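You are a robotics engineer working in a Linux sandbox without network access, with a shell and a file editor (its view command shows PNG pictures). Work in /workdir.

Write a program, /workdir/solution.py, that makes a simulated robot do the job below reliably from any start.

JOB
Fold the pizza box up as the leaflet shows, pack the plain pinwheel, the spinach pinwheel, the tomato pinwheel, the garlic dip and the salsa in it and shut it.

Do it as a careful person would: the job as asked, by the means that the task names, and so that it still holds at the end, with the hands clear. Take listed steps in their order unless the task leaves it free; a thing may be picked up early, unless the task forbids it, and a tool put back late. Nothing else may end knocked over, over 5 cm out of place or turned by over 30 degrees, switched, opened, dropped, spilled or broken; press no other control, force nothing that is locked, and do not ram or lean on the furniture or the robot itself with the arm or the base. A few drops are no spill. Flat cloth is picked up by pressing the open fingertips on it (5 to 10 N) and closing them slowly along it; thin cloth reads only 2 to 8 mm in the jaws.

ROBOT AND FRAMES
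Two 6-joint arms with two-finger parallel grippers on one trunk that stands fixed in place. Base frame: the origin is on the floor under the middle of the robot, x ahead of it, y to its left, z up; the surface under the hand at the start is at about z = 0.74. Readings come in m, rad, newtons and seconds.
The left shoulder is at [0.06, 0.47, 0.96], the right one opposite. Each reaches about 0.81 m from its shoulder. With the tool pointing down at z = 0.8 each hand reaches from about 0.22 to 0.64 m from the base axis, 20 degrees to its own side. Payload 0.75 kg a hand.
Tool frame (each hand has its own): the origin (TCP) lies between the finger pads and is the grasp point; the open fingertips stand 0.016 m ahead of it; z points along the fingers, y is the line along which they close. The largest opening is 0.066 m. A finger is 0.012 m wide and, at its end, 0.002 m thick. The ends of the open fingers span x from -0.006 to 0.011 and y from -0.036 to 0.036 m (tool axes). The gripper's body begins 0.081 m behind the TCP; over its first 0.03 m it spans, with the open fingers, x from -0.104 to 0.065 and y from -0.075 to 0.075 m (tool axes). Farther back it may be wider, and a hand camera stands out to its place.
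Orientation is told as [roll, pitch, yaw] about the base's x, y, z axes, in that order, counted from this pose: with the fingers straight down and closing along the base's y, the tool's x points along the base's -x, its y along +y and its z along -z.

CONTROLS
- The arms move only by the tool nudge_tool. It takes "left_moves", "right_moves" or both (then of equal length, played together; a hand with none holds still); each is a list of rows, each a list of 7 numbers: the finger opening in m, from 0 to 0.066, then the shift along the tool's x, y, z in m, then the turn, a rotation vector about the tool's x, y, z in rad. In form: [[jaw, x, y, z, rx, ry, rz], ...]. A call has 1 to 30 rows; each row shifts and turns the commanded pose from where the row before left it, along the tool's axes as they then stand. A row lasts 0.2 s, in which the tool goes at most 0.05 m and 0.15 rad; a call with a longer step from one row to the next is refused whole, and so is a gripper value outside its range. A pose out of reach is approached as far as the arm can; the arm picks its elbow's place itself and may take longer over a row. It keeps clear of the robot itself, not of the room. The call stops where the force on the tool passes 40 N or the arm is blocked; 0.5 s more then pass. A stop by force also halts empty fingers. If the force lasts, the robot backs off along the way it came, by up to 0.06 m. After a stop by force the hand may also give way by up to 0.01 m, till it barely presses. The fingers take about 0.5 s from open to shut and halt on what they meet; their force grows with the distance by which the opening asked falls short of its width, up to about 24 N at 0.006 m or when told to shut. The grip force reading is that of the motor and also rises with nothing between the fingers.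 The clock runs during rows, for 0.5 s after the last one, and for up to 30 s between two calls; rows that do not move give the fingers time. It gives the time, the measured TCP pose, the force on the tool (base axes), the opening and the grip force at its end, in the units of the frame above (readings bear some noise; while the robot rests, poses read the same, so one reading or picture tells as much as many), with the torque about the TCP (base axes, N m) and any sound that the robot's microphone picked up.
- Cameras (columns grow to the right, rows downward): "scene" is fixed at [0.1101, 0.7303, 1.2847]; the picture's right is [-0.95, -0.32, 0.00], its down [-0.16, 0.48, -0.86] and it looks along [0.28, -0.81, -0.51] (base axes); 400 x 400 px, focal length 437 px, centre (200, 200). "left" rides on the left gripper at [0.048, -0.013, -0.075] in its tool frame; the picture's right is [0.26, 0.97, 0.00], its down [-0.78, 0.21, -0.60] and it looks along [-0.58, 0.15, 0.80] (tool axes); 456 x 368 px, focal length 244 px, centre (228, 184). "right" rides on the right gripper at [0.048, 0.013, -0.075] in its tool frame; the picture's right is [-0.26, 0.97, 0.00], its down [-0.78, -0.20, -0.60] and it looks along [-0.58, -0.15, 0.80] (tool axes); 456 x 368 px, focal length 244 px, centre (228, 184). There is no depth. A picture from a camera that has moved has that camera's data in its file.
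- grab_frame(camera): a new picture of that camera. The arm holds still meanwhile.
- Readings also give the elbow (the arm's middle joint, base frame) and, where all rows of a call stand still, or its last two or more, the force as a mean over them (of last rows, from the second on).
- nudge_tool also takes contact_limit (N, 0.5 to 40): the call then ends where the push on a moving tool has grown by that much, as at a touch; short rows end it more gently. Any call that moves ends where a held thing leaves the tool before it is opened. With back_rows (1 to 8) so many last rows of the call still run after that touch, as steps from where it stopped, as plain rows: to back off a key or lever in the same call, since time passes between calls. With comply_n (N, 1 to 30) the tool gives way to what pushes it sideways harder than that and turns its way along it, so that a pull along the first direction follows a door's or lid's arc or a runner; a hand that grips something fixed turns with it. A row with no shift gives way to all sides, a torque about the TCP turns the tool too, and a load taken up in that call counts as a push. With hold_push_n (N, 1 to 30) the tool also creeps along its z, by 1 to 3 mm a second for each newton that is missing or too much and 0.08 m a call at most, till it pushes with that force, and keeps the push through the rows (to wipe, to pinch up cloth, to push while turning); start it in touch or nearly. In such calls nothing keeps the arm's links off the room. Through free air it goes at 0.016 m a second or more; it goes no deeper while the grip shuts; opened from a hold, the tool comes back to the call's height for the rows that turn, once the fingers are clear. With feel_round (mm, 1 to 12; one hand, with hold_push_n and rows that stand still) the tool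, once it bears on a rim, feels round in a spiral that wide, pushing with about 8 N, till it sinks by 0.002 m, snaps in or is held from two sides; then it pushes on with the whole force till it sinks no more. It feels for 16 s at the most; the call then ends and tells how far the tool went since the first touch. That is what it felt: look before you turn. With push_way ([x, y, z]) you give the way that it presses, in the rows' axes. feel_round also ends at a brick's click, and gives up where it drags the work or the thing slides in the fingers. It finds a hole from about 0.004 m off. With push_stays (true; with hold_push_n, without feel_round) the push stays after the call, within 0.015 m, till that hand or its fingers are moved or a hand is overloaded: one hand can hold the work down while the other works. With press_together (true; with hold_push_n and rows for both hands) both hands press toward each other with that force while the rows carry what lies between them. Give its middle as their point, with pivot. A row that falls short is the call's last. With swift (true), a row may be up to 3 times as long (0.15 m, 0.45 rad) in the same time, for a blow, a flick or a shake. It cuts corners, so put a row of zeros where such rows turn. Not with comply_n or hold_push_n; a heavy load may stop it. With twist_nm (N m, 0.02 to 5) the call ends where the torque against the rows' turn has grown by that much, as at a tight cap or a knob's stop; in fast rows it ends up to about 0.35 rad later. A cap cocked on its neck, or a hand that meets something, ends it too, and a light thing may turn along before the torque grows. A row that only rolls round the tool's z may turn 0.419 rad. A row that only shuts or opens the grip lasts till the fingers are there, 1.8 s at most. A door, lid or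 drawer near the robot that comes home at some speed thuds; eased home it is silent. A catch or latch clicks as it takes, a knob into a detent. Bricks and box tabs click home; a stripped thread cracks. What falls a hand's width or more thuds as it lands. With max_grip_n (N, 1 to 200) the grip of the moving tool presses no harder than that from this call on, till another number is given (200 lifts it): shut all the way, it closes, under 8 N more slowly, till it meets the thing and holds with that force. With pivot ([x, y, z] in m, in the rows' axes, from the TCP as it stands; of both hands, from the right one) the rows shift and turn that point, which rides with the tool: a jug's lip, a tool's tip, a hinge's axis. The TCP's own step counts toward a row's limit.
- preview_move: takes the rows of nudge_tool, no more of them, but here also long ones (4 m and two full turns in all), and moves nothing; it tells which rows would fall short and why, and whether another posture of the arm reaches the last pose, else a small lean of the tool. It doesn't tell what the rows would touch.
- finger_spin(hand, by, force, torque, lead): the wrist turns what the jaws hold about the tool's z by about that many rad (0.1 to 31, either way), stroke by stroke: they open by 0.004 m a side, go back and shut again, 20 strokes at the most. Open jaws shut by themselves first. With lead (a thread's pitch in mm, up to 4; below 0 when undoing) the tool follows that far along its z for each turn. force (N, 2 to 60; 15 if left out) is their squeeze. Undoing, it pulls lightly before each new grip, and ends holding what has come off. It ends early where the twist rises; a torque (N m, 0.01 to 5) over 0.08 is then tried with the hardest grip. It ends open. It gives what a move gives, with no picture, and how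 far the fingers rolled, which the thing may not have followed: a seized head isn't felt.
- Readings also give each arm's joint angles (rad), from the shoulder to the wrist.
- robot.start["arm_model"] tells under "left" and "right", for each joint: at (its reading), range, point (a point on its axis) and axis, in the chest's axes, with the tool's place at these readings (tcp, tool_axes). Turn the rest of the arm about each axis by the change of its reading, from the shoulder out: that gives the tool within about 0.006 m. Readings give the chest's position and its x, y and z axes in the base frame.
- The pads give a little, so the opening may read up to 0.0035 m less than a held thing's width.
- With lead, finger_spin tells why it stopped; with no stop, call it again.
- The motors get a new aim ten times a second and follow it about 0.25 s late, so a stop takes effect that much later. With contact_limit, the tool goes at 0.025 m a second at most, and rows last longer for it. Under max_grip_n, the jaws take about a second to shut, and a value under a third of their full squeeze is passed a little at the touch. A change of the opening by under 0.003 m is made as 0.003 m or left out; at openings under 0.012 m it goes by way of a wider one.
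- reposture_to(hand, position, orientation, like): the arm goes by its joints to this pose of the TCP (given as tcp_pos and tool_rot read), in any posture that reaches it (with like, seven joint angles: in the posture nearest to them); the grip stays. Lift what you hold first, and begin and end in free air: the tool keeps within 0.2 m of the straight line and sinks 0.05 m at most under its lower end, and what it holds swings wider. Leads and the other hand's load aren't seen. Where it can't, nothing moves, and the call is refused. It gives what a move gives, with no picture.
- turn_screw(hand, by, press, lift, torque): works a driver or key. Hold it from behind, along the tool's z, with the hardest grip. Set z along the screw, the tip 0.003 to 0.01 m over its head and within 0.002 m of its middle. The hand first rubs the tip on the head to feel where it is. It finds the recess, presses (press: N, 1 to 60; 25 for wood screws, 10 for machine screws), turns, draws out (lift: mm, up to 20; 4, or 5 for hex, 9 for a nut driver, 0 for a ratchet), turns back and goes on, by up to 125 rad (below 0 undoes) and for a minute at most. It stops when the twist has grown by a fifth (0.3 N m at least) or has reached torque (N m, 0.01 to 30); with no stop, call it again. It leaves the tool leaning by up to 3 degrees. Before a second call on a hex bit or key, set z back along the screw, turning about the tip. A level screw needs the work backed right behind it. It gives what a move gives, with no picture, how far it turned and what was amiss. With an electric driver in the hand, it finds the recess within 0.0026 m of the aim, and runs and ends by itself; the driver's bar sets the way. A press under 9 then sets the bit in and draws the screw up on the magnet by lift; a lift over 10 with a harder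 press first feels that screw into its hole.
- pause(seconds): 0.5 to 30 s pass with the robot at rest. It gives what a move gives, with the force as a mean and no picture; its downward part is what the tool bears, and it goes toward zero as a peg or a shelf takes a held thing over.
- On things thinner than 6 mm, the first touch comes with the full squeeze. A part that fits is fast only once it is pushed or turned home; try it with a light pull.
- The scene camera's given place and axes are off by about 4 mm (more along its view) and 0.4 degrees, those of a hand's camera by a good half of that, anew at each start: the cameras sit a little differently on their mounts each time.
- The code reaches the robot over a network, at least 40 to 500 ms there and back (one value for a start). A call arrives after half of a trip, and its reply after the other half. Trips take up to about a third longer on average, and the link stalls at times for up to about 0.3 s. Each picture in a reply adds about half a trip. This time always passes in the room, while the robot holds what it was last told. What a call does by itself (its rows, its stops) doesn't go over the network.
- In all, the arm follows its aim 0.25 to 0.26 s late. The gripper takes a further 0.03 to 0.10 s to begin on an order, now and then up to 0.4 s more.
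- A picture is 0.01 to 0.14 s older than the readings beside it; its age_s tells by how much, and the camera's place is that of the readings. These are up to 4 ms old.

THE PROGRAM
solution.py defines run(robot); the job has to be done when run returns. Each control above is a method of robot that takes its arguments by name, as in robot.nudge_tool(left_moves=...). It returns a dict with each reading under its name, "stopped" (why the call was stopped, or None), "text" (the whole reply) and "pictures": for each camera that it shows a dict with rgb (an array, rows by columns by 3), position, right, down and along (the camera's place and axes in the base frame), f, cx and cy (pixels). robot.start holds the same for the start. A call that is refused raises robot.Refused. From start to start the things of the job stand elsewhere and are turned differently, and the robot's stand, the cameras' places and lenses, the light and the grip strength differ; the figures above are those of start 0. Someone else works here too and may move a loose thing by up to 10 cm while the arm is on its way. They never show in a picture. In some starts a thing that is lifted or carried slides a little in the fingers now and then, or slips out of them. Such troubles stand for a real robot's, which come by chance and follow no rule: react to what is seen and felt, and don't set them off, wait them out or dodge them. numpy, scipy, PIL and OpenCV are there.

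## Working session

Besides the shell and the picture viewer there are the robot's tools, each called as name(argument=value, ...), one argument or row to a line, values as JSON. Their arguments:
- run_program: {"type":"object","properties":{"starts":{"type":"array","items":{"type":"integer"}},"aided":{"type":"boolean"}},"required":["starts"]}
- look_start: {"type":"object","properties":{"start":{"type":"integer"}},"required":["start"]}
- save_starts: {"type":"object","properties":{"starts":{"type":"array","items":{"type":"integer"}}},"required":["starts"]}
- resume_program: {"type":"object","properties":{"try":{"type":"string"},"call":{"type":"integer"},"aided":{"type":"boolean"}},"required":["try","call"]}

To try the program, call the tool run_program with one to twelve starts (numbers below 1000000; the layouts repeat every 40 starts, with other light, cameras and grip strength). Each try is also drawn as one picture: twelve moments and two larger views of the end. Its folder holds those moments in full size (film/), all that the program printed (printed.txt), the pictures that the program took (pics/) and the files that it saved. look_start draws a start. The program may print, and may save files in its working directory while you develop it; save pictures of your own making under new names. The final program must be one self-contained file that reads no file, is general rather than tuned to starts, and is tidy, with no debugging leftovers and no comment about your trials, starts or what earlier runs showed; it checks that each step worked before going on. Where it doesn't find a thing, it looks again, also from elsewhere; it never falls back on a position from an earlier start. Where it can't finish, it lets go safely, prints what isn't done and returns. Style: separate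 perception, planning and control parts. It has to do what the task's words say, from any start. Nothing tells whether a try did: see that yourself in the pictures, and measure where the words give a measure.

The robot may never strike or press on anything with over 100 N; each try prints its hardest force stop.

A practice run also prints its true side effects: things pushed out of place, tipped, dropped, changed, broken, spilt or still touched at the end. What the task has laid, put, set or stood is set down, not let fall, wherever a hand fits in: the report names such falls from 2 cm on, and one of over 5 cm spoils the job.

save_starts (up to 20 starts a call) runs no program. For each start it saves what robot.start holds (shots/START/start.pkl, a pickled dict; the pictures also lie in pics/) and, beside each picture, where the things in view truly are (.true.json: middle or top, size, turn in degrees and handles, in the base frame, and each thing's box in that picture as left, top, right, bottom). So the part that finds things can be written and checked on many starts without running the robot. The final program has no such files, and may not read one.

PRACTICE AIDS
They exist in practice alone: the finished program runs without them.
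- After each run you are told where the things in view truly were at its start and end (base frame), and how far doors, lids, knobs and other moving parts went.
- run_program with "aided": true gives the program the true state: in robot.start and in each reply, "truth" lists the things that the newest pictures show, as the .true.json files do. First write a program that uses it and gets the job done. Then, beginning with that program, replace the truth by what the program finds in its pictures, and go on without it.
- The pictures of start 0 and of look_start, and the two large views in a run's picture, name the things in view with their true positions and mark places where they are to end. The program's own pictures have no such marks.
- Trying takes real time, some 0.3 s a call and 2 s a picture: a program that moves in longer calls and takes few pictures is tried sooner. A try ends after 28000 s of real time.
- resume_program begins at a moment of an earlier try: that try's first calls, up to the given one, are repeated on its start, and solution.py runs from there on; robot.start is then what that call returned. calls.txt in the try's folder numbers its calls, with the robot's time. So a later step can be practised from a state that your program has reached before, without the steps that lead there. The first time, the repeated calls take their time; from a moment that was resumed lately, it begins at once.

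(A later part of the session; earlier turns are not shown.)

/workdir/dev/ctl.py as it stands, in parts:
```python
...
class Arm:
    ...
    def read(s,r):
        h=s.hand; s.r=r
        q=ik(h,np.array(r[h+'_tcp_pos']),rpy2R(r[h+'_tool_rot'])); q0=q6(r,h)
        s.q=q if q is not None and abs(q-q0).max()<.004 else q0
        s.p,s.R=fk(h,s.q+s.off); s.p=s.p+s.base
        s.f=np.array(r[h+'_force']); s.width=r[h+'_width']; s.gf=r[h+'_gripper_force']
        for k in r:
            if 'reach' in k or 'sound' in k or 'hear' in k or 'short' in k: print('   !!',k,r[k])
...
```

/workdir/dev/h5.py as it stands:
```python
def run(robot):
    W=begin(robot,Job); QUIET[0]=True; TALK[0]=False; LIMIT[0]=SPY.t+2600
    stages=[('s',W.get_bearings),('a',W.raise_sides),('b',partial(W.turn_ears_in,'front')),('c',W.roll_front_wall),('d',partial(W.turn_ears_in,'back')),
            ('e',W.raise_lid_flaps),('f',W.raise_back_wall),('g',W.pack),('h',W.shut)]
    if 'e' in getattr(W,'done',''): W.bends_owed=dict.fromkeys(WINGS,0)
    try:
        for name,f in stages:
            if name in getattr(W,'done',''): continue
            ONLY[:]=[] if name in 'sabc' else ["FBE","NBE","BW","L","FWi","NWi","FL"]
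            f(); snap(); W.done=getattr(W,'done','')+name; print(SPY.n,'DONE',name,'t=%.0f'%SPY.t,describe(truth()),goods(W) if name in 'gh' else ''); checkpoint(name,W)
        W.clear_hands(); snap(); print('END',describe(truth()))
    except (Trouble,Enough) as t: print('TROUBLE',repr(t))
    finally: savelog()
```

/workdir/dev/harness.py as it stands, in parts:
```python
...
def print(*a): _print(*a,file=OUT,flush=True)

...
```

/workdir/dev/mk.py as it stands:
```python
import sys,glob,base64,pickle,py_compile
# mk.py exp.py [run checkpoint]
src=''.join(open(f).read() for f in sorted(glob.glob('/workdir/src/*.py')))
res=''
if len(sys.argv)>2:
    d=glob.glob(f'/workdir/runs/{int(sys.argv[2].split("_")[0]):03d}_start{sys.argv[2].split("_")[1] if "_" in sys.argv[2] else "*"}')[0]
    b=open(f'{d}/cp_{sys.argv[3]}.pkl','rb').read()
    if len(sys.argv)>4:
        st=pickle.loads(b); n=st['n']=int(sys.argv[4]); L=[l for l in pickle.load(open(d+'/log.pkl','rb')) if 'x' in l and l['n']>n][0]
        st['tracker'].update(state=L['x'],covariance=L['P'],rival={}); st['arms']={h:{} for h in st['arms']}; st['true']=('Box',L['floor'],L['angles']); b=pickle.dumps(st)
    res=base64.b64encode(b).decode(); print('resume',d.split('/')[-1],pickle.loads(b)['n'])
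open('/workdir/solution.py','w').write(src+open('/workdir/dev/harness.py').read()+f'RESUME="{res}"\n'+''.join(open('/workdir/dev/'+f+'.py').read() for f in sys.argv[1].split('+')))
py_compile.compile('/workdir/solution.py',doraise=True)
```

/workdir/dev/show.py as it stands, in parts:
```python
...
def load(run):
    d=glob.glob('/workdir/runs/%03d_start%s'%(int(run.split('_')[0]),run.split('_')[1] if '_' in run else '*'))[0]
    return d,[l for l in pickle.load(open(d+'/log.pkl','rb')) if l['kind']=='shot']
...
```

View /workdir/tmp/last084.png

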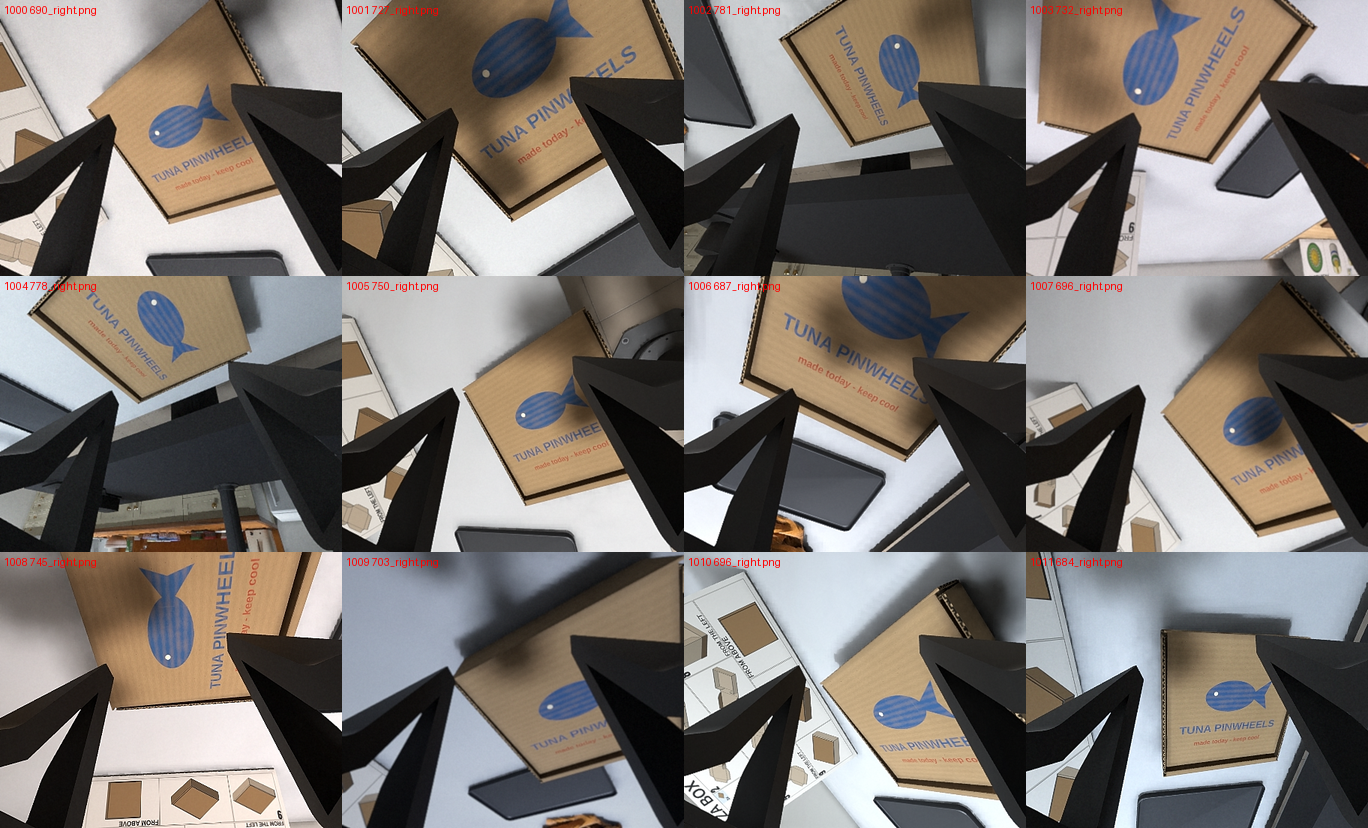

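```bash
cd /workdir && cat src/d_arm.py
```

```text
# ======================================================================================
# CONTROL
# ======================================================================================

STIFFNESS = np.array([43, 265, 227, 10.4, 37, 10.4])     # of the joints' servos, N m per rad
ROW_SHIFT, ROW_TURN, ROWS = 0.049, 0.148, 30


def servo_lag(hand, q):
    """How far the joints come to rest off their command: by their load, and either way by friction."""
    load = gravity_torques(hand, q)
    sag = np.array([-0.6, 0, 0, 1, 1.3, -1.3]) + load * [0, 3.2, 3, 16, 12, 0]
    friction = np.array([6, 3, 8.5, 3, 3, 6]) + np.abs(load) * [0, 1.6, 0, 0, 0, 0]
    return sag * 1e-3, friction * 1e-3


class Arm:
    """Moves one hand along true poses, making up for the servos' lag and the readings' errors."""

    def __init__(self, robot, hand, tracker):
        self.robot, self.hand, self.tracker, self.clicks = robot, hand, tracker, 0
        self._read(robot.start)
        self._start_afresh()
        self.jaw, self.loaded, self.partner = min(OPEN, self.width), False, None

    def _read(self, reply):
        self.reply = reply
        rough = np.delete(reply[self.hand + "_joint angles"], 2)
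        fine = arm_joints(self.hand, read_pose(reply, self.hand), rough)
        self.q = fine if fine is not None and np.abs(fine - rough).max() < 0.004 else rough
        self.width = reply[self.hand + "_width"] / MM
        self.squeeze = reply[self.hand + "_gripper_force"]

    def _call(self, control, **arguments):
        try:
            self._read(getattr(self.robot, control)(**arguments))
        except self.robot.Refused as refusal:
            if control == "nudge_tool":
                self._start_afresh()
            raise Trouble(f"the {self.hand} arm refused: {refusal}") from refusal
        self.clicks += str(self.reply.get("heard")).count("click")

    def _start_afresh(self):
        self.aim_q, self.heading, self.push = self.q, np.zeros(6), FREE
        self.trim, self.anchored = np.zeros(6), False
        self.command = arm_chain(self.hand, self.q - servo_lag(self.hand, self.q)[0])[0] @ TIP_TO_TCP

    def _carry_on(self, reply):
        """A stop of the other hand has reset this one's command too, so it takes up its push again."""
        q, jaw, push = self.aim_q, self.jaw, self.push * (0.75 if f"({self.hand} hand)" in reply["stopped"] else 1)
        self._read(reply)
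        self._start_afresh()
        for _ in range(3 if push.any() else 0):
            self._call("nudge_tool", **{self.hand + "_moves": self._rows_to(q, jaw, push)})
            if not self.reply["stopped"]:
                break
            self.partner._read(self.reply)
            self.partner._start_afresh()
            self._start_afresh()

    @property
    def pose(self):
        return self.tracker.hand_pose(self.hand, self.q)

    @property
    def aim(self):
        return self.tracker.hand_pose(self.hand, self.aim_q)

    def _rows_to(self, q, jaw, push):
        self.heading = np.clip(self.heading + (q - self.aim_q) / 0.001, -1, 1)
        self.aim_q, self.jaw, self.push = q, jaw, push
        T, axes, points = arm_chain(self.hand, q)
        sag, friction = servo_lag(self.hand, q)
        torques = np.cross(axes, T[:3, 3] - points) @ push[0] + axes @ np.cross(T[:3, 1], push[1]) * MM
        lead = torques / STIFFNESS + friction * self.heading - sag + self.trim
        target = arm_chain(self.hand, q + lead)[0] @ TIP_TO_TCP
        whole = inverse(self.command) @ target
        count = np.ceil(max(np.linalg.norm(whole[:3, 3]) / ROW_SHIFT,
                            np.linalg.norm(rotation_vector(whole)) / ROW_TURN, 1e-9))
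        rows = []
        for left in range(int(count), 0, -1):
            step = blend(np.eye(4), inverse(self.command) @ target, 1 / left)
            rows.append([float(v) for v in (np.clip(jaw, 0, OPEN) * MM, *step[:3, 3], *rotation_vector(step))])
            self.command = self.command @ step
        self.command = target
        return rows

    def _play(self, marks, **options):
        """Goes through marks of (joints, jaw, push); True if it got to the last one."""
        done, rows, stops = 0, [], 0
        while done < len(marks) or rows:
            while done < len(marks) and len(rows) < ROWS:
                rows += [(done, row) for row in self._rows_to(*marks[done])]
                done += 1
            batch, rows = rows[:ROWS], rows[ROWS:]
            self._call("nudge_tool", **{self.hand + "_moves": [row for _, row in batch]}, **options)
            why = self.reply["stopped"]
            if why or any("out of reach" in key for key in self.reply):
                self._start_afresh()
                if why:
                    self.partner._carry_on(self.reply)
                row, stops = re.search(r"row (\d+)", why or ""), stops + 1
                if not row or stops > 12 or "left the tool" not in why and f"({self.partner.hand} hand)" not in why:
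                    return False
                done, rows = batch[min(int(row[1]), len(batch)) - 1][0], []
        return True

    def follow(self, way, pace=1.0, **options):
        """Goes straight from each step's pose to the next; `pace` 1 is 0.1 m or 25 degrees a second."""
        marks, start = [(self.aim_q, self.jaw, self.push)], self.aim
        for step in way:
            q, jaw, push = marks[-1]
            whole = inverse(start) @ step.pose
            length = max(np.linalg.norm(whole[:3, 3]) / 0.02, np.linalg.norm(rotation_vector(whole)) / 0.087)
            for k in steps(0, 1, pace / max(length, 1e-6)):
                q = self.tracker.joints_for(self.hand, blend(start, step.pose, k), q)
                if q is None:
                    raise Trouble(f"the {self.hand} hand cannot reach")
                marks.append((q, jaw if step.jaw is None else jaw + k * (step.jaw - jaw),
                              push + k * (step.push - push)))
            start = step.pose
        return self._play(marks[1:], **options)

    def move(self, target=None, jaw=None, push=FREE, **options):
        return self.follow([Step(self.aim if target is None else target, jaw, push)], **options)

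    def swing(self, postures, jaw=None):
        """Goes through free air by the joints, from each posture to the next."""
        marks, start = [], self.aim_q
        self.trim = np.zeros(6)
        for posture in postures:
            travel = np.abs(posture - start) @ [0.5, 0.5, 0.4, 0.2, 0.2, 0]
            for k in steps(0, 1, min(0.045 / max(travel, 1e-6), 0.11 / max(np.abs(posture - start).max(), 1e-6))):
                marks.append((start + k * (posture - start), self.jaw if jaw is None else jaw, FREE))
            start = posture
        arrived = self._play(marks)
        self.anchored &= np.linalg.norm((self.pose - self.aim)[:3, 3]) < 0.012
        self.anchor()
        return arrived

    def anchor(self):
        """In free air, gives the robot an absolute command, from which the rows can then be counted."""
        if self.anchored:
            return
        with suppress(Trouble):
            self._call("reposture_to", hand=self.hand, position=self.command[:3, 3].tolist(),
                       orientation=Rotation.from_matrix((self.command @ DOWN)[:3, :3]).as_euler("xyz").tolist(),
                       like=list(self.reply[self.hand + "_joint angles"]))
            self.anchored = True

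    def settle(self, within=1.0):
        """In free air, coaxes the joints to their aims till the hand is that many millimetres off at most."""
        for _ in range(4):
            off = inverse(self.aim) @ self.pose
            if np.linalg.norm(off[:3, 3]) < within * MM and np.linalg.norm(rotation_vector(off)) < within * 0.008:
                return
            short = self.aim_q - self.q
            behind = np.abs(short) > 0.0008
            self.trim += np.where(behind & (short * self.heading > 0.5 * np.abs(short)), 0.8 * short, 0)
            self.heading = np.where(behind, np.sign(short), self.heading)
            self._play([(self.aim_q, self.jaw, FREE)])

    def insist(self, way, most):
        """Goes step by step, and adds the push that it takes to get to each, up to `most` newtons.
        Tells how far it has fallen short of the last one, in millimetres."""
        extra = short = np.zeros(3)
        for step in way:
            if not self.follow([step._replace(push=step.push + pushing(extra))]):
                raise Trouble(f"the {self.hand} hand was stopped")
            T, axes, points = arm_chain(self.hand, self.q)
            levers, short = np.cross(axes, T[:3, 3] - points), (self.aim - self.pose)[:3, 3]
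            extra = extra + 0.6 * np.linalg.solve(levers.T @ (levers / STIFFNESS[:, None]), short)
            extra *= min(1, most / np.linalg.norm(extra))
        return short / MM

    def relent(self):
        """Takes out of a push what the joints' friction adds to its reading, which would bring on a force stop."""
        meant = np.linalg.norm(self.push[0])
        excess = np.linalg.norm(self.reply[self.hand + "_force"]) - meant - 7
        if meant and excess > 1:
            self.move(push=self.push * max(0.5, 1 - excess / meant))

    def grip(self, force=200, jaw=0.0):
        return self.move(jaw=jaw, push=self.push, max_grip_n=force)

    def wait(self, seconds):
        self._call("pause", seconds=seconds)

    def sight(self):
        rgb = self.robot.grab_frame(camera=self.hand)["pictures"][self.hand]["rgb"]
        return self.tracker.sight(self.hand, self.q, self.heading, self.width, rgb, self.loaded)
```

```bash
cd /workdir && sed -e "s/for name,f in stages:/for name,f in stages[:2]:/" -e "s/W.clear_hands(); snap(); //" dev/h5.py > dev/h23.py && cat dev/harness.py && python3 dev/mk.py h23
```

```text
# ---- dev harness
import pickle,base64,time
np.set_printoptions(precision=1,suppress=True,linewidth=170)
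LOG=[]; LIMIT=[1800]
class Enough(Exception): pass
def tname(n): return 'pizza box '+n.replace('far ','left ').replace('near ','right ').replace('wing','lid wing').replace('flap','lid flap')
SHORT={n:''.join(w[0] for w in n.split()).upper() for n in CREASES}; SHORT.update({'far wing':'FWi','near wing':'NWi','flap':'FL'})
class Spy:
    def __init__(s,robot,n=0):
        s.robot,s.start,s.Refused,s.n=robot,robot.start,robot.Refused,n; s.truth={}; s.seen=[]; s.note(robot.start)
    def note(s,r):
        if r.get('truth') is not None:
            s.seen=[t['name'] for t in r['truth']]
            for t in r['truth']: s.truth[t['name']]=t
        s.t=r.get('t',getattr(s,'t',0))
        for k in r:
            if 'reach' in k or 'sound' in k or 'hear' in k or 'short' in k: print('   !!',s.n,k[:40],str(r[k])[:80])
        if r.get('stopped'): print('   STOP',s.n,r['stopped'][:120])
    def __getattr__(s,k):
        def f(**kw):
            if s.t>LIMIT[0]: raise Enough()
            r=getattr(s.robot,k)(**kw); s.n+=1; s.note(r); return r
        return f
def true_box(spy,old):
    ang={n:spy.truth[tname(n)]['now'] if tname(n) in spy.seen else old.angles[n] for n in CREASES}
    B=Box(np.eye(4),ang); P=[];Q=[]
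    if 'pizza box' in spy.seen: P.append([0,0,0]);Q.append(spy.truth['pizza box']['centre'])
    F=B.frames()
    for n in CREASES:
        if tname(n) in spy.seen and all(tname(m) in spy.seen for m in lineage(n)[1:-1]) and 'ear' not in n and 'wing' not in n:
            P.append(F[n][:3,3]);Q.append(spy.truth[tname(n)]['pivot'])
    if not P: return Box(old.floor,ang)
    P,Q=np.array(P,float),np.array(Q); T=old.floor.copy(); b=spy.truth['pizza box']
    flat='pizza box' in spy.seen and b['tilt']==0 and b['centre'][2]<.7425
    if 'pizza box' in spy.seen:
        y=np.radians(b['yaw']+180)
        if flat or abs(np.angle(np.exp(1j*(y-np.arctan2(T[1,0],T[0,0])))))>.05: T[:3,:3]=spin(Z*y)
    R=Rotation.align_vectors(np.r_[Q-Q.mean(0),T[:3,:3].T*.02],np.r_[P-P.mean(0),np.eye(3)*.02])[0].as_matrix()
    if flat: R=spin(Z*np.arctan2(R[1,0],R[0,0]))
    T=pose(R,Q.mean(0)-R@P.mean(0))
    if flat: T[2,3]=TABLE+CARD*MM/2
    return Box(T,ang)
ONLY=[]
def describe(B):
    e=Rotation.from_matrix(B.floor[:3,:3]).as_euler('xyz',degrees=True); p=B.floor[:3,3]*1e3
    return '[%.0f %.0f %.1fd'%(p[0],p[1],e[2])+(' z%.0f r%.0f p%.0f'%(p[2]-741.3,e[0],e[1]) if abs(e[:2]).max()>.5 or p[2]>743 else '')+'] '+' '.join('%s=%.0f'%(SHORT[n],a) for n,a in B.angles.items() if abs(a)>=2 and (not ONLY or SHORT[n] in ONLY))
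def tips(A,B):
    T=inverse(B.floor)@A.pose
    return ' '.join('(%.0f %.0f %.1f)'%tuple(apply(T,[0,sg*A.width/2*MM,0])*1e3+[0,0,1.3]) for sg in((-1,1) if A.width>4 else (0,)))
TRUE=[Box(on_table(.35,-.15,0),{n:0 for n in CREASES})]
def truth():
    if SPY.truth: TRUE[0]=true_box(SPY,TRUE[0])
    return TRUE[0]
def rep(tag,A):
    B=truth()
    print(SPY.n,tag,A.hand[0],'w%.1f g%.0f'%(A.width,A.squeeze),tips(A,B if SPY.truth else A.tracker.box),describe(B) if SPY.truth else ''); return B
def snap(cam='scene',tag=''):
    LOG.append(dict(kind='shot',tag=tag,cam=cam,pic=SPY.grab_frame(camera=cam)['pictures'][cam]))
def checkpoint(name,W):
    W.right.wait(.5)
    st=dict(n=SPY.n,truth=SPY.truth,true=TRUE[0],tracker={k:v for k,v in W.tracker.__dict__.items() if k not in('last','free_views')},things=W.room.things,
            W={k:v for k,v in W.__dict__.items() if k not in('tracker','arms','left','right','room','view','views_of_goods')},
            arms={h:{k:v for k,v in a.__dict__.items() if k not in('robot','tracker','reply','partner')} for h,a in W.arms.items()})
    pickle.dump(plain(st),open(f'cp_{name}.pkl','wb'))
def plain(o):
    if isinstance(o,Box): return ('Box',o.floor,o.angles)
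    if isinstance(o,dict): return {k:plain(v) for k,v in o.items()}
    return o
def unplain(o):
    if isinstance(o,tuple) and len(o)==3 and isinstance(o[0],str) and o[0]=='Box': return Box(*o[1:])
    if isinstance(o,dict): return {k:unplain(v) for k,v in o.items()}
    return o
def begin(robot,make):
    global SPY
    st=unplain(pickle.loads(base64.b64decode(RESUME))) if RESUME else None
    SPY=Spy(robot,st['n'] if st else 0)
    if st: SPY.start={**robot.start,'pictures':{h:dict(right=X,down=Y,along=Z,position=X,f=1,cx=1,cy=1,rgb=np.zeros((2,2,3))) for h in SIGN}}
    W=make(SPY)
    if st:
        SPY.truth={**st['truth'],**SPY.truth}; TRUE[0]=st['true']
        W.tracker.__dict__.update(st['tracker']); W.room.things={k:[(*b,False)[:4] for b in t] for k,t in st['things'].items()}; W.__dict__.update(st['W']); W.tried=Counter(W.tried)
        if not W.tracker.lookalikes: W.tracker.lookalikes=[f for k,t in W.room.things.items() for b in t for f in faces(inverse(b[0]),-b[1]/MM,b[1]/MM)]
        for h,a in W.arms.items(): a.__dict__.update({k:v for k,v in st['arms'][h].items() if k!='lost'})
    return W
def savelog(): pickle.dump(LOG,open('log.pkl','wb'))
_play=Arm._play
def play(s,rows,**o):
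    if not rows: return True
    m=min(joint_margin(r[0]) for r in rows)
    if m<.02: print('   LIMIT',np.degrees(min((r[0] for r in rows),key=joint_margin)))
    ok=_play(s,rows,**o); LOG.append(dict(kind='move',hand=s.hand,n=SPY.n,q=s.q,aim=s.aim_q,heading=s.heading,trim=s.trim.copy(),push=s.push,rows=len(rows),w=s.width,g=s.squeeze,err=(s.pose-s.aim)[:3,3]*1e3,f=s.reply[s.hand+'_force'])); return ok
Arm._play=play
_sight=Tracker.sight
def sight(s,*a): SPY.shot=a; return _sight(s,*a)
Tracker.sight=sight
_correct=Tracker.correct
QUIET=[False]
def correct(s,si,search=0.):
    x,P,rv=s.state.copy(),s.covariance.copy(),dict(s.rival); t=time.process_time(); v=_correct(s,si,search); t=time.process_time()-t; B=truth(); E=s._box(s.last.state)
    d=inverse(B.floor)@E.floor
    bad=' '.join('%s=%.0f%+.0f~%.0f'%(SHORT[n],B.angles[n],E.angles[n]-B.angles[n],s.doubt(s.bends([n]))) for n in CREASES if abs(E.angles[n]-B.angles[n])>2.5)
    tag='%s %s%s m%.0f s%.1f z%.0f'%(si.hand[0],v[:4],'*' if search else '',s.last.matched,s.last.stray,s.last.surprise)+(' err %.0f %.0f %.1fd %s'%(*(E.floor-B.floor)[:2,3]*1e3,np.degrees(np.arctan2(d[1,0],d[0,0])),bad) if SPY.truth else ' '+describe(E))
    if not QUIET[0] or v!=FITS: print(SPY.n,'  #%d'%sum(l['kind']=='shot' for l in LOG),tag)
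    LOG.append(dict(kind='shot',tag=tag,cam=si.hand,args=SPY.shot[:4],pic=dict(rgb=SPY.shot[4]),x=x,P=P.astype('f8'),search=search,alike=s.lookalikes,rival=rv,fit=s.last.state.copy(),white=s.white[si.hand],mount=s.mount[si.hand],lens=s.lens[si.hand],floor=B.floor,angles=B.angles,n=SPY.n,cpu=t,
                    truth={n:SPY.truth[n] for n in SPY.seen if 'pizza' not in n}))
    return v
Tracker.correct=correct
TALK=[True]; FINE=[99]
def lead(arm,way,**o):
    n=FINE[0] if len(way)>8 else 99
    for k in range(0,max(len(way),1),n):
        ok=arm.follow(way[k:k+n],**o)
        if TALK[0] and way: rep('   .',arm)
        if not ok: break
    if not ok: raise Trouble(f"the {arm.hand} hand was stopped")
Hands.lead=staticmethod(lead)
_doing=Hands.doing
def doing(s,action,slip,creases,or_else=()):
    sp,o,h=s.room.choose(action,s.box)
    def nm(o): return o and o.func.__name__+str([tuple(a) if isinstance(a,Grasp) else a.func.__name__ if isinstance(a,partial) else a for a in o.args if not isinstance(a,np.ndarray)]).replace("'","").replace('right, ','')
    print(SPY.n,'==',nm(o),nm(h) or '','spare %.0f t=%.0f'%(sp,SPY.t),describe(truth()) if SPY.truth and not TALK[0] else ''); return _doing(s,action,slip,creases,or_else)
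Hands.doing=doing
_insist=Arm.insist
def insist(s,way,most):
    f=s.follow
    def follow(w,**o):
        r=f(w,**o); TALK[0] and rep('   i e%.0f,%.0f,%.0f F%.0f,%.0f,%.0f'%(*(s.aim-s.pose)[:3,3]*1e3,*s.push[0]),s); return r
    s.follow=follow
    try: return _insist(s,way,most)
    finally: del s.follow
Arm.insist=insist
_print=print; OUT=open('out.txt','w')
def print(*a): _print(*a,file=OUT,flush=True)

def goods(W):
    B=truth(); o=[]
    for n in GOODS:
        t=SPY.truth.get(n)
        if t:
            c=np.array(t['centre']); l=apply(inverse(B.floor),c)*1e3
            o.append('%s'%n[:2]+('[%.0f %.0f %.0f]'%(*l[:2],c[2]*1e3-740) if abs(l[:2]).max()<100 else '(%.0f %.0f %.0f)'%(*c[:2]*1e3,c[2]*1e3-740))+(' tilt%.0f'%t['tilt'] if t['tilt'] else ''))
    return ' '.join(o)
_name_discs=name_discs
def name_discs(discs,known):
    f=_name_discs(discs,known); SPY.discs=discs,f; return f
_spot=Workplace.spot
def spot(s,*a):
    r=_spot(s,*a); d,f=SPY.discs; LOG[-1]['discs']=[tuple(x) for x in d]
    if not QUIET[0] or TALK[0]: print(SPY.n,'  spot',' '.join('%s%.2f'%(n[:2],f[n].roundness)+('(%.0f,%.0f)'%tuple((s.goods[n]-SPY.truth[n]['centre'])[:2]*1e3) if n in SPY.truth else '') for n in r),'| other',' '.join('%.2f'%x.roundness for x in d if not any(x is y for y in f.values()) and x.roundness>.5))
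    return r
Workplace.spot=spot
_ferry=Hands.ferry
def ferry(s,n):
    print(SPY.n,'== ferry',n,'t=%.0f'%SPY.t)
    try: return _ferry(s,n)
    finally: print('    ',goods(s))
Hands.ferry=ferry
_held=Hands._feel_for
def held(s,n):
    if TALK[0] and n in SPY.truth: print('     held w%.1f g%.1f'%(s.left.width,s.left.squeeze),np.round(apply(inverse(s.left.pose),SPY.truth[n]['centre'])*1e3),'tilt',SPY.truth[n]['tilt'],'z%.0f'%(SPY.truth[n]['centre'][2]*1e3-740))
    return _held(s,n)
Hands._feel_for=held
def wall(tag,A):
    a=[SPY.truth[tname(n)]['now'] for n in ('front wall','wall top','inner wall')]; h=np.radians(np.cumsum(a)); L=np.array([48.9,6.9,50.1]); B=truth()
    T=inverse(B.floor)@A.pose
    print(SPY.n,tag,'w%.1f g%.0f'%(A.width,A.squeeze),'%.1f %.1f %.1f'%tuple(a),'tab v%.1f z%.1f'%(101.6+L@np.cos(h),L@np.sin(h)),tips(A,B),'lean%.0f'%np.degrees(np.arcsin(-T[1,2])),'' if all(tname(n) in SPY.seen for n in ('front wall','wall top','inner wall')) else 'STALE', 'z%.0f'%(B.floor[2,3]*1e3-741.3) if B.floor[2,3]>.743 else '')
_latch=Hands._latch
def latch(s,A,plan):
    if not SPY.truth: return _latch(s,A,plan)
    g=A.grip
    def grip(*a): r=g(*a); wall('   grip%s'%(a and a[0] or ''),A); return r
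    A.grip=grip
    try: return _latch(s,A,plan)
    finally: del A.grip; wall('   latched',A)
Hands._latch=latch

_bend_wing=Hands.bend_wing
def bend_wing(s,wing,held=True):
    if not SPY.truth: return _bend_wing(s,wing,held)
    A=s.right; log=[]; a=lambda n:SPY.truth[tname(n)]['now'] if tname(n) in SPY.seen else np.nan
    def ang(T): d=-(inverse(s.box.crease(wing))@T)[:3,2]; return np.degrees(np.arctan2(d[2],d[0]))
    def note(): 
        if A.width<9: log.append('%.0f/%.1f/%.1f w%.1f'%(ang(A.aim),ang(A.pose),a(wing),A.width))
    f,w=A.follow,A.wait
    def follow(*x,**o): r=f(*x,**o); note(); return r
    def wait(x): w(x); note(); log.append('g%.0f slope%.0f'%(A.squeeze,a('back wall')+a('lid')))
    A.follow,A.wait=follow,wait
    try: return _bend_wing(s,wing,held)
    finally: del A.follow,A.wait; print('    WING',wing,' | '.join(log),'=> %.1f'%a(wing))
Hands.bend_wing=bend_wing
```

run_program(
  starts=[1002,1010,277],
  aided=true,
)

```text
start 1002: the program ran to its end; ended at 507 s after 200 calls; force stops 0; side effects: none; picture: runs/085_start1002/film.png
truly, at the start (base frame, m): pizza box middle [0.357, -0.082, 0.741], turned -173.0 degrees; plain pinwheel middle [0.402, 0.22, 0.754], turned 67.0 degrees; pizza box inside top [0.358, -0.084, 0.743], turned -173.0 degrees; spinach pinwheel middle [0.48, 0.187, 0.754], turned 137.0 degrees; tomato pinwheel middle [0.559, 0.154, 0.754], turned -153.0 degrees; garlic dip middle [0.47, 0.28, 0.754], turned -113.0 degrees; salsa middle [0.553, 0.246, 0.754], turned -113.0 degrees; small orange t-shirt middle [0.422, 0.468, 0.772], its own corners (two of the hem, then the upper outer ends) [[0.501, 0.473, 0.741], [0.429, 0.465, 0.741], [0.373, 0.567, 0.741], [0.477, 0.391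, 0.741]], the middle of its top edge [0.338, 0.491, 0.745], 20% lying open; pizza box right side middle [0.237, -0.097, 0.741], turned to 0.0 degrees (shut 90.0, open 0.0); black serving tray middle [0.496, 0.225, 0.746], turned -113.0 degrees; pizza box right front ear middle [0.222, 0.03, 0.741], turned to -0.0 degrees (shut 90.0, open 0.0); pizza box front wall middle [0.342, 0.043, 0.741], turned to -0.0 degrees (shut 90.0, open 0.0); pizza box wall top middle [0.339, 0.071, 0.741], turned to -0.0 degrees (shut 90.0, open 0.0); pizza box right back ear middle [0.252, -0.222, 0.741], turned to 0.0 degrees (shut 90.0, open 0.0); pizza box back wall middle [0.372, -0.208, 0.741], turned to -0.0 degrees (shut 90.0, open 0.0); pizza box inner wall middle [0.336, 0.098, 0.741], turned to 0.0 degrees (shut 90.0, open 0.0)
truly, at the end (base frame, m): pizza box middle [0.398, -0.137, 0.742], turned 180.0 degrees; plain pinwheel middle [0.402, 0.22, 0.754], turned 67.0 degrees; pizza box inside top [0.398, -0.138, 0.743], turned 180.0 degrees; spinach pinwheel middle [0.48, 0.187, 0.754], turned 137.0 degrees; tomato pinwheel middle [0.559, 0.154, 0.754], turned -153.0 degrees; garlic dip middle [0.47, 0.28, 0.754], turned -113.0 degrees; salsa middle [0.553, 0.246, 0.754], turned -113.0 degrees; pizza box left back ear middle [0.497, -0.263, 0.766], turned to -2.6 degrees (shut 90.0, open 0.0); pizza box lid middle [0.396, -0.384, 0.741], turned to 0.1 degrees (shut 90.0, open 0.0); pizza box back wall middle [0.397, -0.263, 0.742], turned to -0.1 degrees (shut 90.0, open 0.0); pizza box left lid wing middle [0.508, -0.388, 0.742], turned to 1.3 degrees (shut 90.0, open 0.0); pizza box right back ear middle [0.296, -0.262, 0.766], turned to -2.9 degrees (shut 90.0, open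 0.0); pizza box right lid wing middle [0.285, -0.386, 0.742], turned to 1.4 degrees (shut 90.0, open 0.0); pizza box left side middle [0.497, -0.137, 0.766], turned to 84.8 degrees (shut 90.0, open 0.0); pizza box lid flap middle [0.396, -0.5, 0.742], turned to 0.1 degrees (shut 90.0, open 0.0); pizza box right side middle [0.299, -0.136, 0.766], turned to 83.4 degrees (shut 90.0, open 0.0)
truly, parts that move: pizza box right side turns from 90 (shut) to 0 (open) degrees: 0 at the start, -0.1 to 143.3 on the way, 83.4 at the end; pizza box right front ear turns from 90 (shut) to 0 (open) degrees: -0 at the start, -15.8 to 0.6 on the way, -3.1 at the end; pizza box front wall turns from 90 (shut) to 0 (open) degrees: -0 at the start, -0 to 1.3 on the way, 1 at the end; pizza box wall top turns from 90 (shut) to 0 (open) degrees: -0 at the start, -0.1 to 0.5 on the way, 0 at the end; pizza box right back ear turns from 90 (shut) to 0 (open) degrees: 0 at the start, -18.4 to 53.3 on the way, -2.9 at the end; pizza box back wall turns from 90 (shut) to 0 (open) degrees: -0 at the start, -6.5 to 0.6 on the way, -0.1 at the end; pizza box inner wall turns from 90 (shut) to 0 (open) degrees: 0 at the start, 0 to 0.9 on the way, 0.8 at the end; pizza box left side turns from 90 (shut) to 0 (open) degrees: 0 at the start, -0.1 to 144.7 on the way, 84.8 at the end

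start 1010: the program ran to its end; ended at 407 s after 171 calls; force stops 0; side effects: none; picture: runs/085_start1010/film.png
truly, at the start (base frame, m): pizza box middle [0.335, -0.123, 0.741], turned -169.0 degrees; plain pinwheel middle [0.617, 0.255, 0.754], turned -80.0 degrees; pizza box inside top [0.335, -0.124, 0.743], turned -169.0 degrees; spinach pinwheel middle [0.533, 0.24, 0.754], turned -10.0 degrees; tomato pinwheel middle [0.449, 0.226, 0.754], turned 60.0 degrees; garlic dip middle [0.591, 0.167, 0.754], turned 100.0 degrees; salsa middle [0.503, 0.152, 0.754], turned 100.0 degrees; black serving tray middle [0.54, 0.2, 0.746], turned 100.0 degrees; small orange t-shirt middle [0.422, 0.468, 0.772], its own corners (two of the hem, then the upper outer ends) [[0.501, 0.473, 0.741], [0.429, 0.465, 0.741], [0.373, 0.567, 0.741], [0.477, 0.391, 0.741]], the middle of its top edge [0.338, 0.491, 0.745], 20% lying open; pizza box front wall middle [0.31, 0.001, 0.741], turned to -0.0 degrees (shut 90.0, open 0.0); pizza box wall top middle [0.304, 0.028, 0.741], turned to -0.0 degrees (shut 90.0, open 0.0); pizza box inner wall middle [0.299, 0.055, 0.741], turned to 0.0 degrees (shut 90.0, open 0.0); pizza box right front ear middle [0.191, -0.022, 0.741], turned to -0.0 degrees (shut 90.0, open 0.0); pizza box right side middle [0.216, -0.147, 0.741], turned to 0.0 degrees (shut 90.0, open 0.0); pizza box left front ear middle [0.428, 0.026, 0.741], turned to -0.0 degrees (shut 90.0, open 0.0); pizza box left side middle [0.454, -0.099, 0.741], turned to 0.0 degrees (shut 90.0, open 0.0)
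truly, at the end (base frame, m): pizza box middle [0.406, -0.193, 0.742], turned 175.0 degrees; plain pinwheel middle [0.617, 0.255, 0.754], turned -80.0 degrees; pizza box inside top [0.406, -0.194, 0.743], turned 175.0 degrees; spinach pinwheel middle [0.533, 0.24, 0.754], turned -10.0 degrees; tomato pinwheel middle [0.449, 0.226, 0.754], turned 60.0 degrees; garlic dip middle [0.591, 0.167, 0.754], turned 100.0 degrees; salsa middle [0.503, 0.152, 0.754], turned 100.0 degrees; pizza box right side middle [0.307, -0.185, 0.766], turned to 83.6 degrees (shut 90.0, open 0.0); pizza box right back ear middle [0.296, -0.31, 0.766], turned to -2.7 degrees (shut 90.0, open 0.0); pizza box back wall middle [0.396, -0.319, 0.742], turned to -0.0 degrees (shut 90.0, open 0.0); pizza box left side middle [0.505, -0.201, 0.766], turned to 84.0 degrees (shut 90.0, open 0.0); pizza box right front ear middle [0.317, -0.058, 0.766], turned to -1.2 degrees (shut 90.0, open 0.0); pizza box front wall middle [0.417, -0.067, 0.742], turned to 0.4 degrees (shut 90.0, open 0.0); pizza box left back ear middle [0.496, -0.326, 0.766], turned to -3.0 degrees (shut 90.0, open 0.0); pizza box wall top middle [0.419, -0.039, 0.742], turned to 0.2 degrees (shut 90.0, open 0.0); pizza box left front ear middle [0.52, -0.075, 0.765], turned to -8.0 degrees (shut 90.0, open 0.0)
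truly, parts that move: pizza box front wall turns from 90 (shut) to 0 (open) degrees: -0 at the start, -0 to 1.2 on the way, 0.4 at the end; pizza box wall top turns from 90 (shut) to 0 (open) degrees: -0 at the start, -0.2 to 0.4 on the way, 0.2 at the end; pizza box inner wall turns from 90 (shut) to 0 (open) degrees: 0 at the start, 0 to 0.4 on the way, 0.4 at the end; pizza box right front ear turns from 90 (shut) to 0 (open) degrees: -0 at the start, -14.8 to 1.4 on the way, -1.2 at the end; pizza box right side turns from 90 (shut) to 0 (open) degrees: 0 at the start, -0.1 to 143 on the way, 83.6 at the end; pizza box left front ear turns from 90 (shut) to 0 (open) degrees: -0 at the start, -20.5 to -0 on the way, -8 at the end; pizza box left side turns from 90 (shut) to 0 (open) degrees: 0 at the start, -0.1 to 145 on the way, 84 at the end; pizza box back wall turns from 90 (shut) to 0 (open) degrees: -0 at the start, -1.4 to 0.3 on the way, -0 at the end

start 277: the program ran to its end; ended at 560 s after 200 calls; force stops 0; side effects: none; picture: runs/085_start277/film.png
truly, at the start (base frame, m): pizza box middle [0.361, -0.133, 0.741], turned 179.0 degrees; plain pinwheel middle [0.279, 0.14, 0.754], turned 92.0 degrees; pizza box inside top [0.361, -0.134, 0.743], turned 179.0 degrees; spinach pinwheel middle [0.364, 0.144, 0.754], turned 162.0 degrees; tomato pinwheel middle [0.449, 0.147, 0.754], turned -128.0 degrees; garlic dip middle [0.316, 0.224, 0.754], turned -88.0 degrees; salsa middle [0.406, 0.227, 0.754], turned -88.0 degrees; small orange t-shirt middle [0.372, 0.468, 0.772], its own corners (two of the hem, then the upper outer ends) [[0.451, 0.473, 0.741], [0.379, 0.465, 0.741], [0.323, 0.567, 0.741], [0.427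, 0.391, 0.741]], the middle of its top edge [0.288, 0.491, 0.745], 20% lying open; pizza box right front ear middle [0.242, -0.003, 0.741], turned to -0.0 degrees (shut 90.0, open 0.0); black serving tray middle [0.363, 0.185, 0.746], turned -88.0 degrees; pizza box right side middle [0.239, -0.13, 0.741], turned to 0.0 degrees (shut 90.0, open 0.0); pizza box front wall middle [0.363, -0.006, 0.741], turned to -0.0 degrees (shut 90.0, open 0.0); pizza box wall top middle [0.363, 0.022, 0.741], turned to -0.0 degrees (shut 90.0, open 0.0); pizza box inner wall middle [0.364, 0.049, 0.741], turned to 0.0 degrees (shut 90.0, open 0.0); pizza box left front ear middle [0.484, -0.007, 0.741], turned to -0.0 degrees (shut 90.0, open 0.0); pizza box right back ear middle [0.237, -0.256, 0.741], turned to 0.0 degrees (shut 90.0, open 0.0)
truly, at the end (base frame, m): pizza box middle [0.381, -0.2, 0.742], turned -180.0 degrees; plain pinwheel middle [0.279, 0.142, 0.754], turned 92.0 degrees; pizza box inside top [0.381, -0.201, 0.743], turned -180.0 degrees; spinach pinwheel middle [0.363, 0.145, 0.754], turned 162.0 degrees; tomato pinwheel middle [0.448, 0.148, 0.754], turned -128.0 degrees; garlic dip middle [0.316, 0.226, 0.754], turned -88.0 degrees; salsa middle [0.406, 0.229, 0.754], turned -88.0 degrees; pizza box right side middle [0.282, -0.2, 0.766], turned to 84.5 degrees (shut 90.0, open 0.0); pizza box right back ear middle [0.282, -0.326, 0.766], turned to -2.8 degrees (shut 90.0, open 0.0); pizza box back wall middle [0.382, -0.326, 0.742], turned to 0.0 degrees (shut 90.0, open 0.0); pizza box left side middle [0.48, -0.199, 0.766], turned to 84.6 degrees (shut 90.0, open 0.0); pizza box right front ear middle [0.279, -0.073, 0.766], turned to -4.7 degrees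 (shut 90.0, open 0.0); pizza box left back ear middle [0.482, -0.325, 0.766], turned to -2.8 degrees (shut 90.0, open 0.0); pizza box front wall middle [0.381, -0.073, 0.742], turned to 0.0 degrees (shut 90.0, open 0.0); pizza box right lid wing middle [0.271, -0.451, 0.742], turned to 1.3 degrees (shut 90.0, open 0.0); pizza box wall top middle [0.381, -0.046, 0.742], turned to 0.1 degrees (shut 90.0, open 0.0)
truly, parts that move: pizza box right front ear turns from 90 (shut) to 0 (open) degrees: -0 at the start, -16.5 to 1.2 on the way, -4.7 at the end; pizza box right side turns from 90 (shut) to 0 (open) degrees: 0 at the start, -0.1 to 143.5 on the way, 84.5 at the end; pizza box front wall turns from 90 (shut) to 0 (open) degrees: -0 at the start, -0 to 1.1 on the way, 0 at the end; pizza box wall top turns from 90 (shut) to 0 (open) degrees: -0 at the start, -0 to 0.2 on the way, 0.1 at the end; pizza box inner wall turns from 90 (shut) to 0 (open) degrees: 0 at the start, 0 to 0.4 on the way, 0.4 at the end; pizza box left front ear turns from 90 (shut) to 0 (open) degrees: -0 at the start, -18.8 to 0.4 on the way, -4.4 at the end; pizza box right back ear turns from 90 (shut) to 0 (open) degrees: 0 at the start, -18.6 to 48.7 on the way, -2.8 at the end; pizza box left side turns from 90 (shut) to 0 (open) degrees: 0 at the start, -0.1 to 144.4 on the way, 84.6 at the end
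```

```bash
cd /workdir && python3 - <<'EOF'
import pickle,numpy as np,glob
np.set_printoptions(precision=0,suppress=True,linewidth=170)
rows=[]
for d in sorted(glob.glob('runs/08[0-5]_start*')):
    try: L=pickle.load(open(d+'/log.pkl','rb'))
    except Exception: continue
    out=open(d+'/out.txt').read().splitlines()
    for line in out:
        if '== squeeze_up' in line:
            n=int(line.split()[0]); mv=[l for l in L if l['kind']=='move' and l['n']>n and l['hand']=='right']
            k=next((i for i,l in enumerate(mv) if l['push'][0][2]<-19),None)
            if k is None: continue
            l=mv[k]; rows.append((np.linalg.norm(l['f']),d[5:],line.split('squeeze_up')[1][:22],l['f'],l['err'],np.degrees(l['q']),mv[k+1]['rows'],mv[k+1]['f']))
rows.sort(key=lambda r:-r[0])
print(len(rows))
for r in rows[:22]+rows[-4:]: print('%.0f'%r[0],r[1],r[2],'f',np.array(r[3]),'err',r[4],'q',r[5],r[6],np.array(r[7]))
EOF
cat > solution.py <<'EOF'
def run(robot):
    print(robot.start["text"][:900])
    robot.grab_frame(camera="right")
    robot.grab_frame(camera="scene")
EOF
```

```text
50
32 085_start277 [near side, 1, 0]  spa f [-2. -4. 32.] err [-3.  0.  0.] q [ 50.  23. 124.   4.  34. 142.] 12 [ 5.  3. -4.]
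31 082_start270 [far side, 1, 0]  spar f [-10.  -6.  29.] err [-0. -2. -0.] q [ 33.  42.  87.  -4.  52. -60.] 12 [-7. -4.  2.]
30 082_start268 [near side, 1, 0]  spa f [ 3. -2. 30.] err [ 1. -1.  1.] q [ 51.  25. 122.  -3.  36. 145.] 12 [ 5.  4. -4.]
30 083_start270 [far side, 1, 0]  spar f [-8. -6. 28.] err [-1. -1. -0.] q [ 33.  41.  88.  -4.  52. -59.] 12 [-6. -3.  8.]
29 082_start276 [near side, 1, 0]  spa f [ 0. -0. 29.] err [ 2. -0.  1.] q [ 49.  26. 119.   0.  38. 142.] 12 [ 7.  5. -5.]
29 080_start36 [far side, 1, 0]  spar f [-2.  0. 28.] err [-0.  1.  0.] q [ 33.  53.  63.  -0.  67. -52.] 12 [-3. -1. -4.]
28 085_start277 [far side, 1, -35]  sp f [-5. -1. 28.] err [-2.  2.  1.] q [ 37.  48.  73.   3.  60. -51.] 12 [-2. -1. -3.]
28 083_start276 [near side, 1, 0]  spa f [ 1.  0. 28.] err [ 1. -1.  0.] q [ 49.  26. 119.   1.  38. 140.] 12 [ 5.  4. -5.]
28 080_start36 [near side, 1, 0]  spa f [-2. -4. 28.] err [-1.  1.  0.] q [ 50.  26. 119.   0.  38. 141.] 12 [ 5.  3. -5.]
28 082_start203 [far side, 1, 0]  spar f [ 3.  4. 27.] err [1. 1. 1.] q [ 33.  42.  86.   3.  54. -54.] 12 [-4. -4. -0.]
28 082_start276 [far side, 1, 0]  spar f [-7. -1. 27.] err [ 1. -1.  0.] q [ 35.  54.  61.  -0.  68. -44.] 12 [-2.  0. -4.]
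28 083_start276 [far side, 1, 0]  spar f [ 5.  4. 27.] err [ 0.  0. -0.] q [ 34.  57.  55.  -0.  71. -55.] 12 [-5. -3. -2.]
28 080_start112 [far side, 1, 0]  spar f [ 4.  4. 27.] err [-1.  2. -0.] q [ 35.  44.  81.  -1.  53. -50.] 12 [-3. -0. -3.]
27 083_start66 [near side, 1, 0]  spa f [ 1. -0. 27.] err [ 1. -1.  1.] q [ 50.  25. 120.  -1.  34. 144.] 12 [ 5.  5. -4.]
27 083_start66 [far side, 1, 0]  spar f [ 5.  4. 27.] err [ 2. -2.  1.] q [ 32.  53.  63.  -1.  63. -52.] 12 [-4. -3. -2.]
27 082_start268 [far side, 1, 35]  spa f [-2. -0. 27.] err [ 1. -2.  1.] q [ 35.  57.  55.  -3.  70. -51.] 12 [-1.  0. -3.]
27 082_start275 [far side, 1, 0]  spar f [ 3.  2. 27.] err [-1.  1.  0.] q [ 27.  56.  58.  -1.  66. -35.] 12 [-2. -1. -2.]
26 080_start32 [far side, 1, 0]  spar f [ 5.  3. 26.] err [ 0. -0. -0.] q [ 33.  42.  85.  -2.  51. -51.] 12 [-3. -1. -0.]
26 082_start203 [near side, 1, 0]  spa f [ 3.  2. 26.] err [-1.  1.  1.] q [ 50.  26. 118.   3.  39. 146.] 12 [ 5.  4. -5.]
26 082_start276 [far side, 1, 0]  spar f [-0.  1. 26.] err [-1.  1.  0.] q [ 34.  52.  65.  -0.  65. -51.] 12 [-2.  1. -4.]
26 083_start207 [near side, 1, 0]  spa f [ 3.  2. 26.] err [ 1.  1. -0.] q [ 50.  27. 117.   1.  37. 144.] 12 [ 6.  4. -5.]
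26 085_start1002 [far side, 1, 0]  spar f [-2. -0. 26.] err [ 2. -1.  0.] q [ 36.  56.  58.  -1.  66. -50.] 12 [-4. -2. -1.]
21 080_start29 [near side, 1, 0]  spa f [ 0.  0. 21.] err [-1. -0. -0.] q [ 47.  29. 112.  -3.  37. 128.] 12 [ 6.  4. -6.]
21 080_start38 [near side, 1, 0]  spa f [ 1. -1. 21.] err [-2. -4. -0.] q [ 50.  26. 118.   0.  36. 146.] 12 [ 6.  4. -4.]
21 080_start72 [near side, 1, 0]  spa f [ 0.  2. 20.] err [-1.  0. -1.] q [ 50.  27. 117.  -1.  35. 150.] 12 [ 6.  5. -4.]
20 082_start38 [near side, 1, 0]  spa f [ 4.  5. 19.] err [-2.  1. -0.] q [ 51.  27. 118.   1.  36. 145.] 12 [ 5.  4. -4.]
```

resume_program(
  try="084_start1002",
  call=86,
)

```text
start 1002: the program ran to its end; ended at 195 s after 2 calls; force stops 1, the hardest at 40 N; side effects: pizza box right side is still touched; picture: runs/086_start1002/film.png
truly, at the start (base frame, m): pizza box middle [0.357, -0.082, 0.741], turned -173.0 degrees; plain pinwheel middle [0.402, 0.22, 0.754], turned 67.0 degrees; pizza box inside top [0.358, -0.084, 0.743], turned -173.0 degrees; spinach pinwheel middle [0.48, 0.187, 0.754], turned 137.0 degrees; tomato pinwheel middle [0.559, 0.154, 0.754], turned -153.0 degrees; garlic dip middle [0.47, 0.28, 0.754], turned -113.0 degrees; salsa middle [0.553, 0.246, 0.754], turned -113.0 degrees; small orange t-shirt middle [0.422, 0.468, 0.772], its own corners (two of the hem, then the upper outer ends) [[0.501, 0.473, 0.741], [0.429, 0.465, 0.741], [0.373, 0.567, 0.741], [0.477, 0.391, 0.741]], the middle of its top edge [0.338, 0.491, 0.745], 20% lying open; pizza box right side middle [0.237, -0.097, 0.741], turned to 0.0 degrees (shut 90.0, open 0.0); black serving tray middle [0.496, 0.225, 0.746], turned -113.0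 degrees; pizza box right front ear middle [0.222, 0.03, 0.741], turned to -0.0 degrees (shut 90.0, open 0.0); pizza box front wall middle [0.342, 0.043, 0.741], turned to -0.0 degrees (shut 90.0, open 0.0); pizza box wall top middle [0.339, 0.071, 0.741], turned to -0.0 degrees (shut 90.0, open 0.0); pizza box right back ear middle [0.252, -0.222, 0.741], turned to 0.0 degrees (shut 90.0, open 0.0); pizza box back wall middle [0.372, -0.208, 0.741], turned to -0.0 degrees (shut 90.0, open 0.0); pizza box inner wall middle [0.336, 0.098, 0.741], turned to 0.0 degrees (shut 90.0, open 0.0)
truly, at the end (base frame, m): pizza box middle [0.405, -0.16, 0.741], turned -178.0 degrees; plain pinwheel middle [0.402, 0.22, 0.754], turned 67.0 degrees; pizza box inside top [0.405, -0.161, 0.743], turned -178.0 degrees; spinach pinwheel middle [0.48, 0.187, 0.754], turned 137.0 degrees; tomato pinwheel middle [0.559, 0.154, 0.754], turned -153.0 degrees; garlic dip middle [0.47, 0.28, 0.754], turned -113.0 degrees; salsa middle [0.553, 0.246, 0.754], turned -113.0 degrees; pizza box right side middle [0.29, -0.164, 0.758], turned to 42.4 degrees (shut 90.0, open 0.0); pizza box right back ear middle [0.302, -0.288, 0.765], turned to 20.9 degrees (shut 90.0, open 0.0); pizza box right front ear middle [0.285, -0.037, 0.758], turned to 0.1 degrees (shut 90.0, open 0.0); pizza box front wall middle [0.399, -0.033, 0.742], turned to 0.4 degrees (shut 90.0, open 0.0); pizza box back wall middle [0.41, -0.286, 0.742], turned to 0.0 degrees (shut 90.0, open 0.0); pizza box wall top middle [0.398, -0.006, 0.742], turned to 0.0 degrees (shut 90.0, open 0.0); pizza box inner wall middle [0.397, 0.022, 0.742], turned to 0.0 degrees (shut 90.0, open 0.0); pizza box left side middle [0.526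, -0.155, 0.742], turned to 0.0 degrees (shut 90.0, open 0.0); pizza box right lid wing middle [0.304, -0.415, 0.742], turned to 0.0 degrees (shut 90.0, open 0.0)
truly, parts that move: pizza box right side turns from 90 (shut) to 0 (open) degrees: 0 at the start, -0.5 to 62.5 on the way, 42.4 at the end; pizza box right front ear turns from 90 (shut) to 0 (open) degrees: -0 at the start, -0 to 0.1 on the way, 0.1 at the end; pizza box front wall turns from 90 (shut) to 0 (open) degrees: -0 at the start, -0 to 0.4 on the way, 0.4 at the end; pizza box wall top turns from 90 (shut) to 0 (open) degrees: -0 at the start, -0 to -0 on the way, 0 at the end; pizza box right back ear turns from 90 (shut) to 0 (open) degrees: 0 at the start, 0 to 47.5 on the way, 20.9 at the end; pizza box back wall turns from 90 (shut) to 0 (open) degrees: -0 at the start, -0.2 to 0.3 on the way, 0 at the end; pizza box inner wall turns from 90 (shut) to 0 (open) degrees: 0 at the start, 0 to 0 on the way, 0 at the end; pizza box left side turns from 90 (shut) to 0 (open) degrees: 0 at the start, 0 to 0 on the way, 0 at the end
t: 194.9
left_tcp_pos: [0.2937, 0.5197, 1.0818]
left_tool_rot: [-0.023, -0.022, 0.063]
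left_force: [-0.1, 0.7, -0.7]
left_moment: [0.01, 0.01, -0.07]
left_width: 0.066
left_gripper_force: 0.0
left_joint angles: [-0.23, -0.407, 0.0, 1.904, 0.026, 1.627, -0.168]
left_elbow: [-0.0018, 0.4549, 1.2587]
right_tcp_pos: [0.2882, -0.1667, 0.7653]
right_tool_rot: [-0.007, 0.0, -1.602]
right_force: [-0.2, -1.1, 13.2]
right_moment: [0.03, -0.42, -0.13]
right_width: 0.0292
right_gripper_force: 20.8
right_joint angles: [0.923, 0.482, 0.0, 1.981, 0.009, 0.682, 2.517]
right_elbow: [0.1759, -0.3169, 1.198]
right joints allow a turn about the tool's z of: [0.524, -5.585]
chest position: [-0.0001, 0.0001, 0.96]
chest axes: [[1.0, 0.0, 0.0003], [0.0, 1.0, 0.0], [-0.0003, 0.0, 1.0]]
stops so far: 1, the hardest at 40 N
stopped in row 9 (right hand): the force on the tool passed its limit at 40 N (the reading
```

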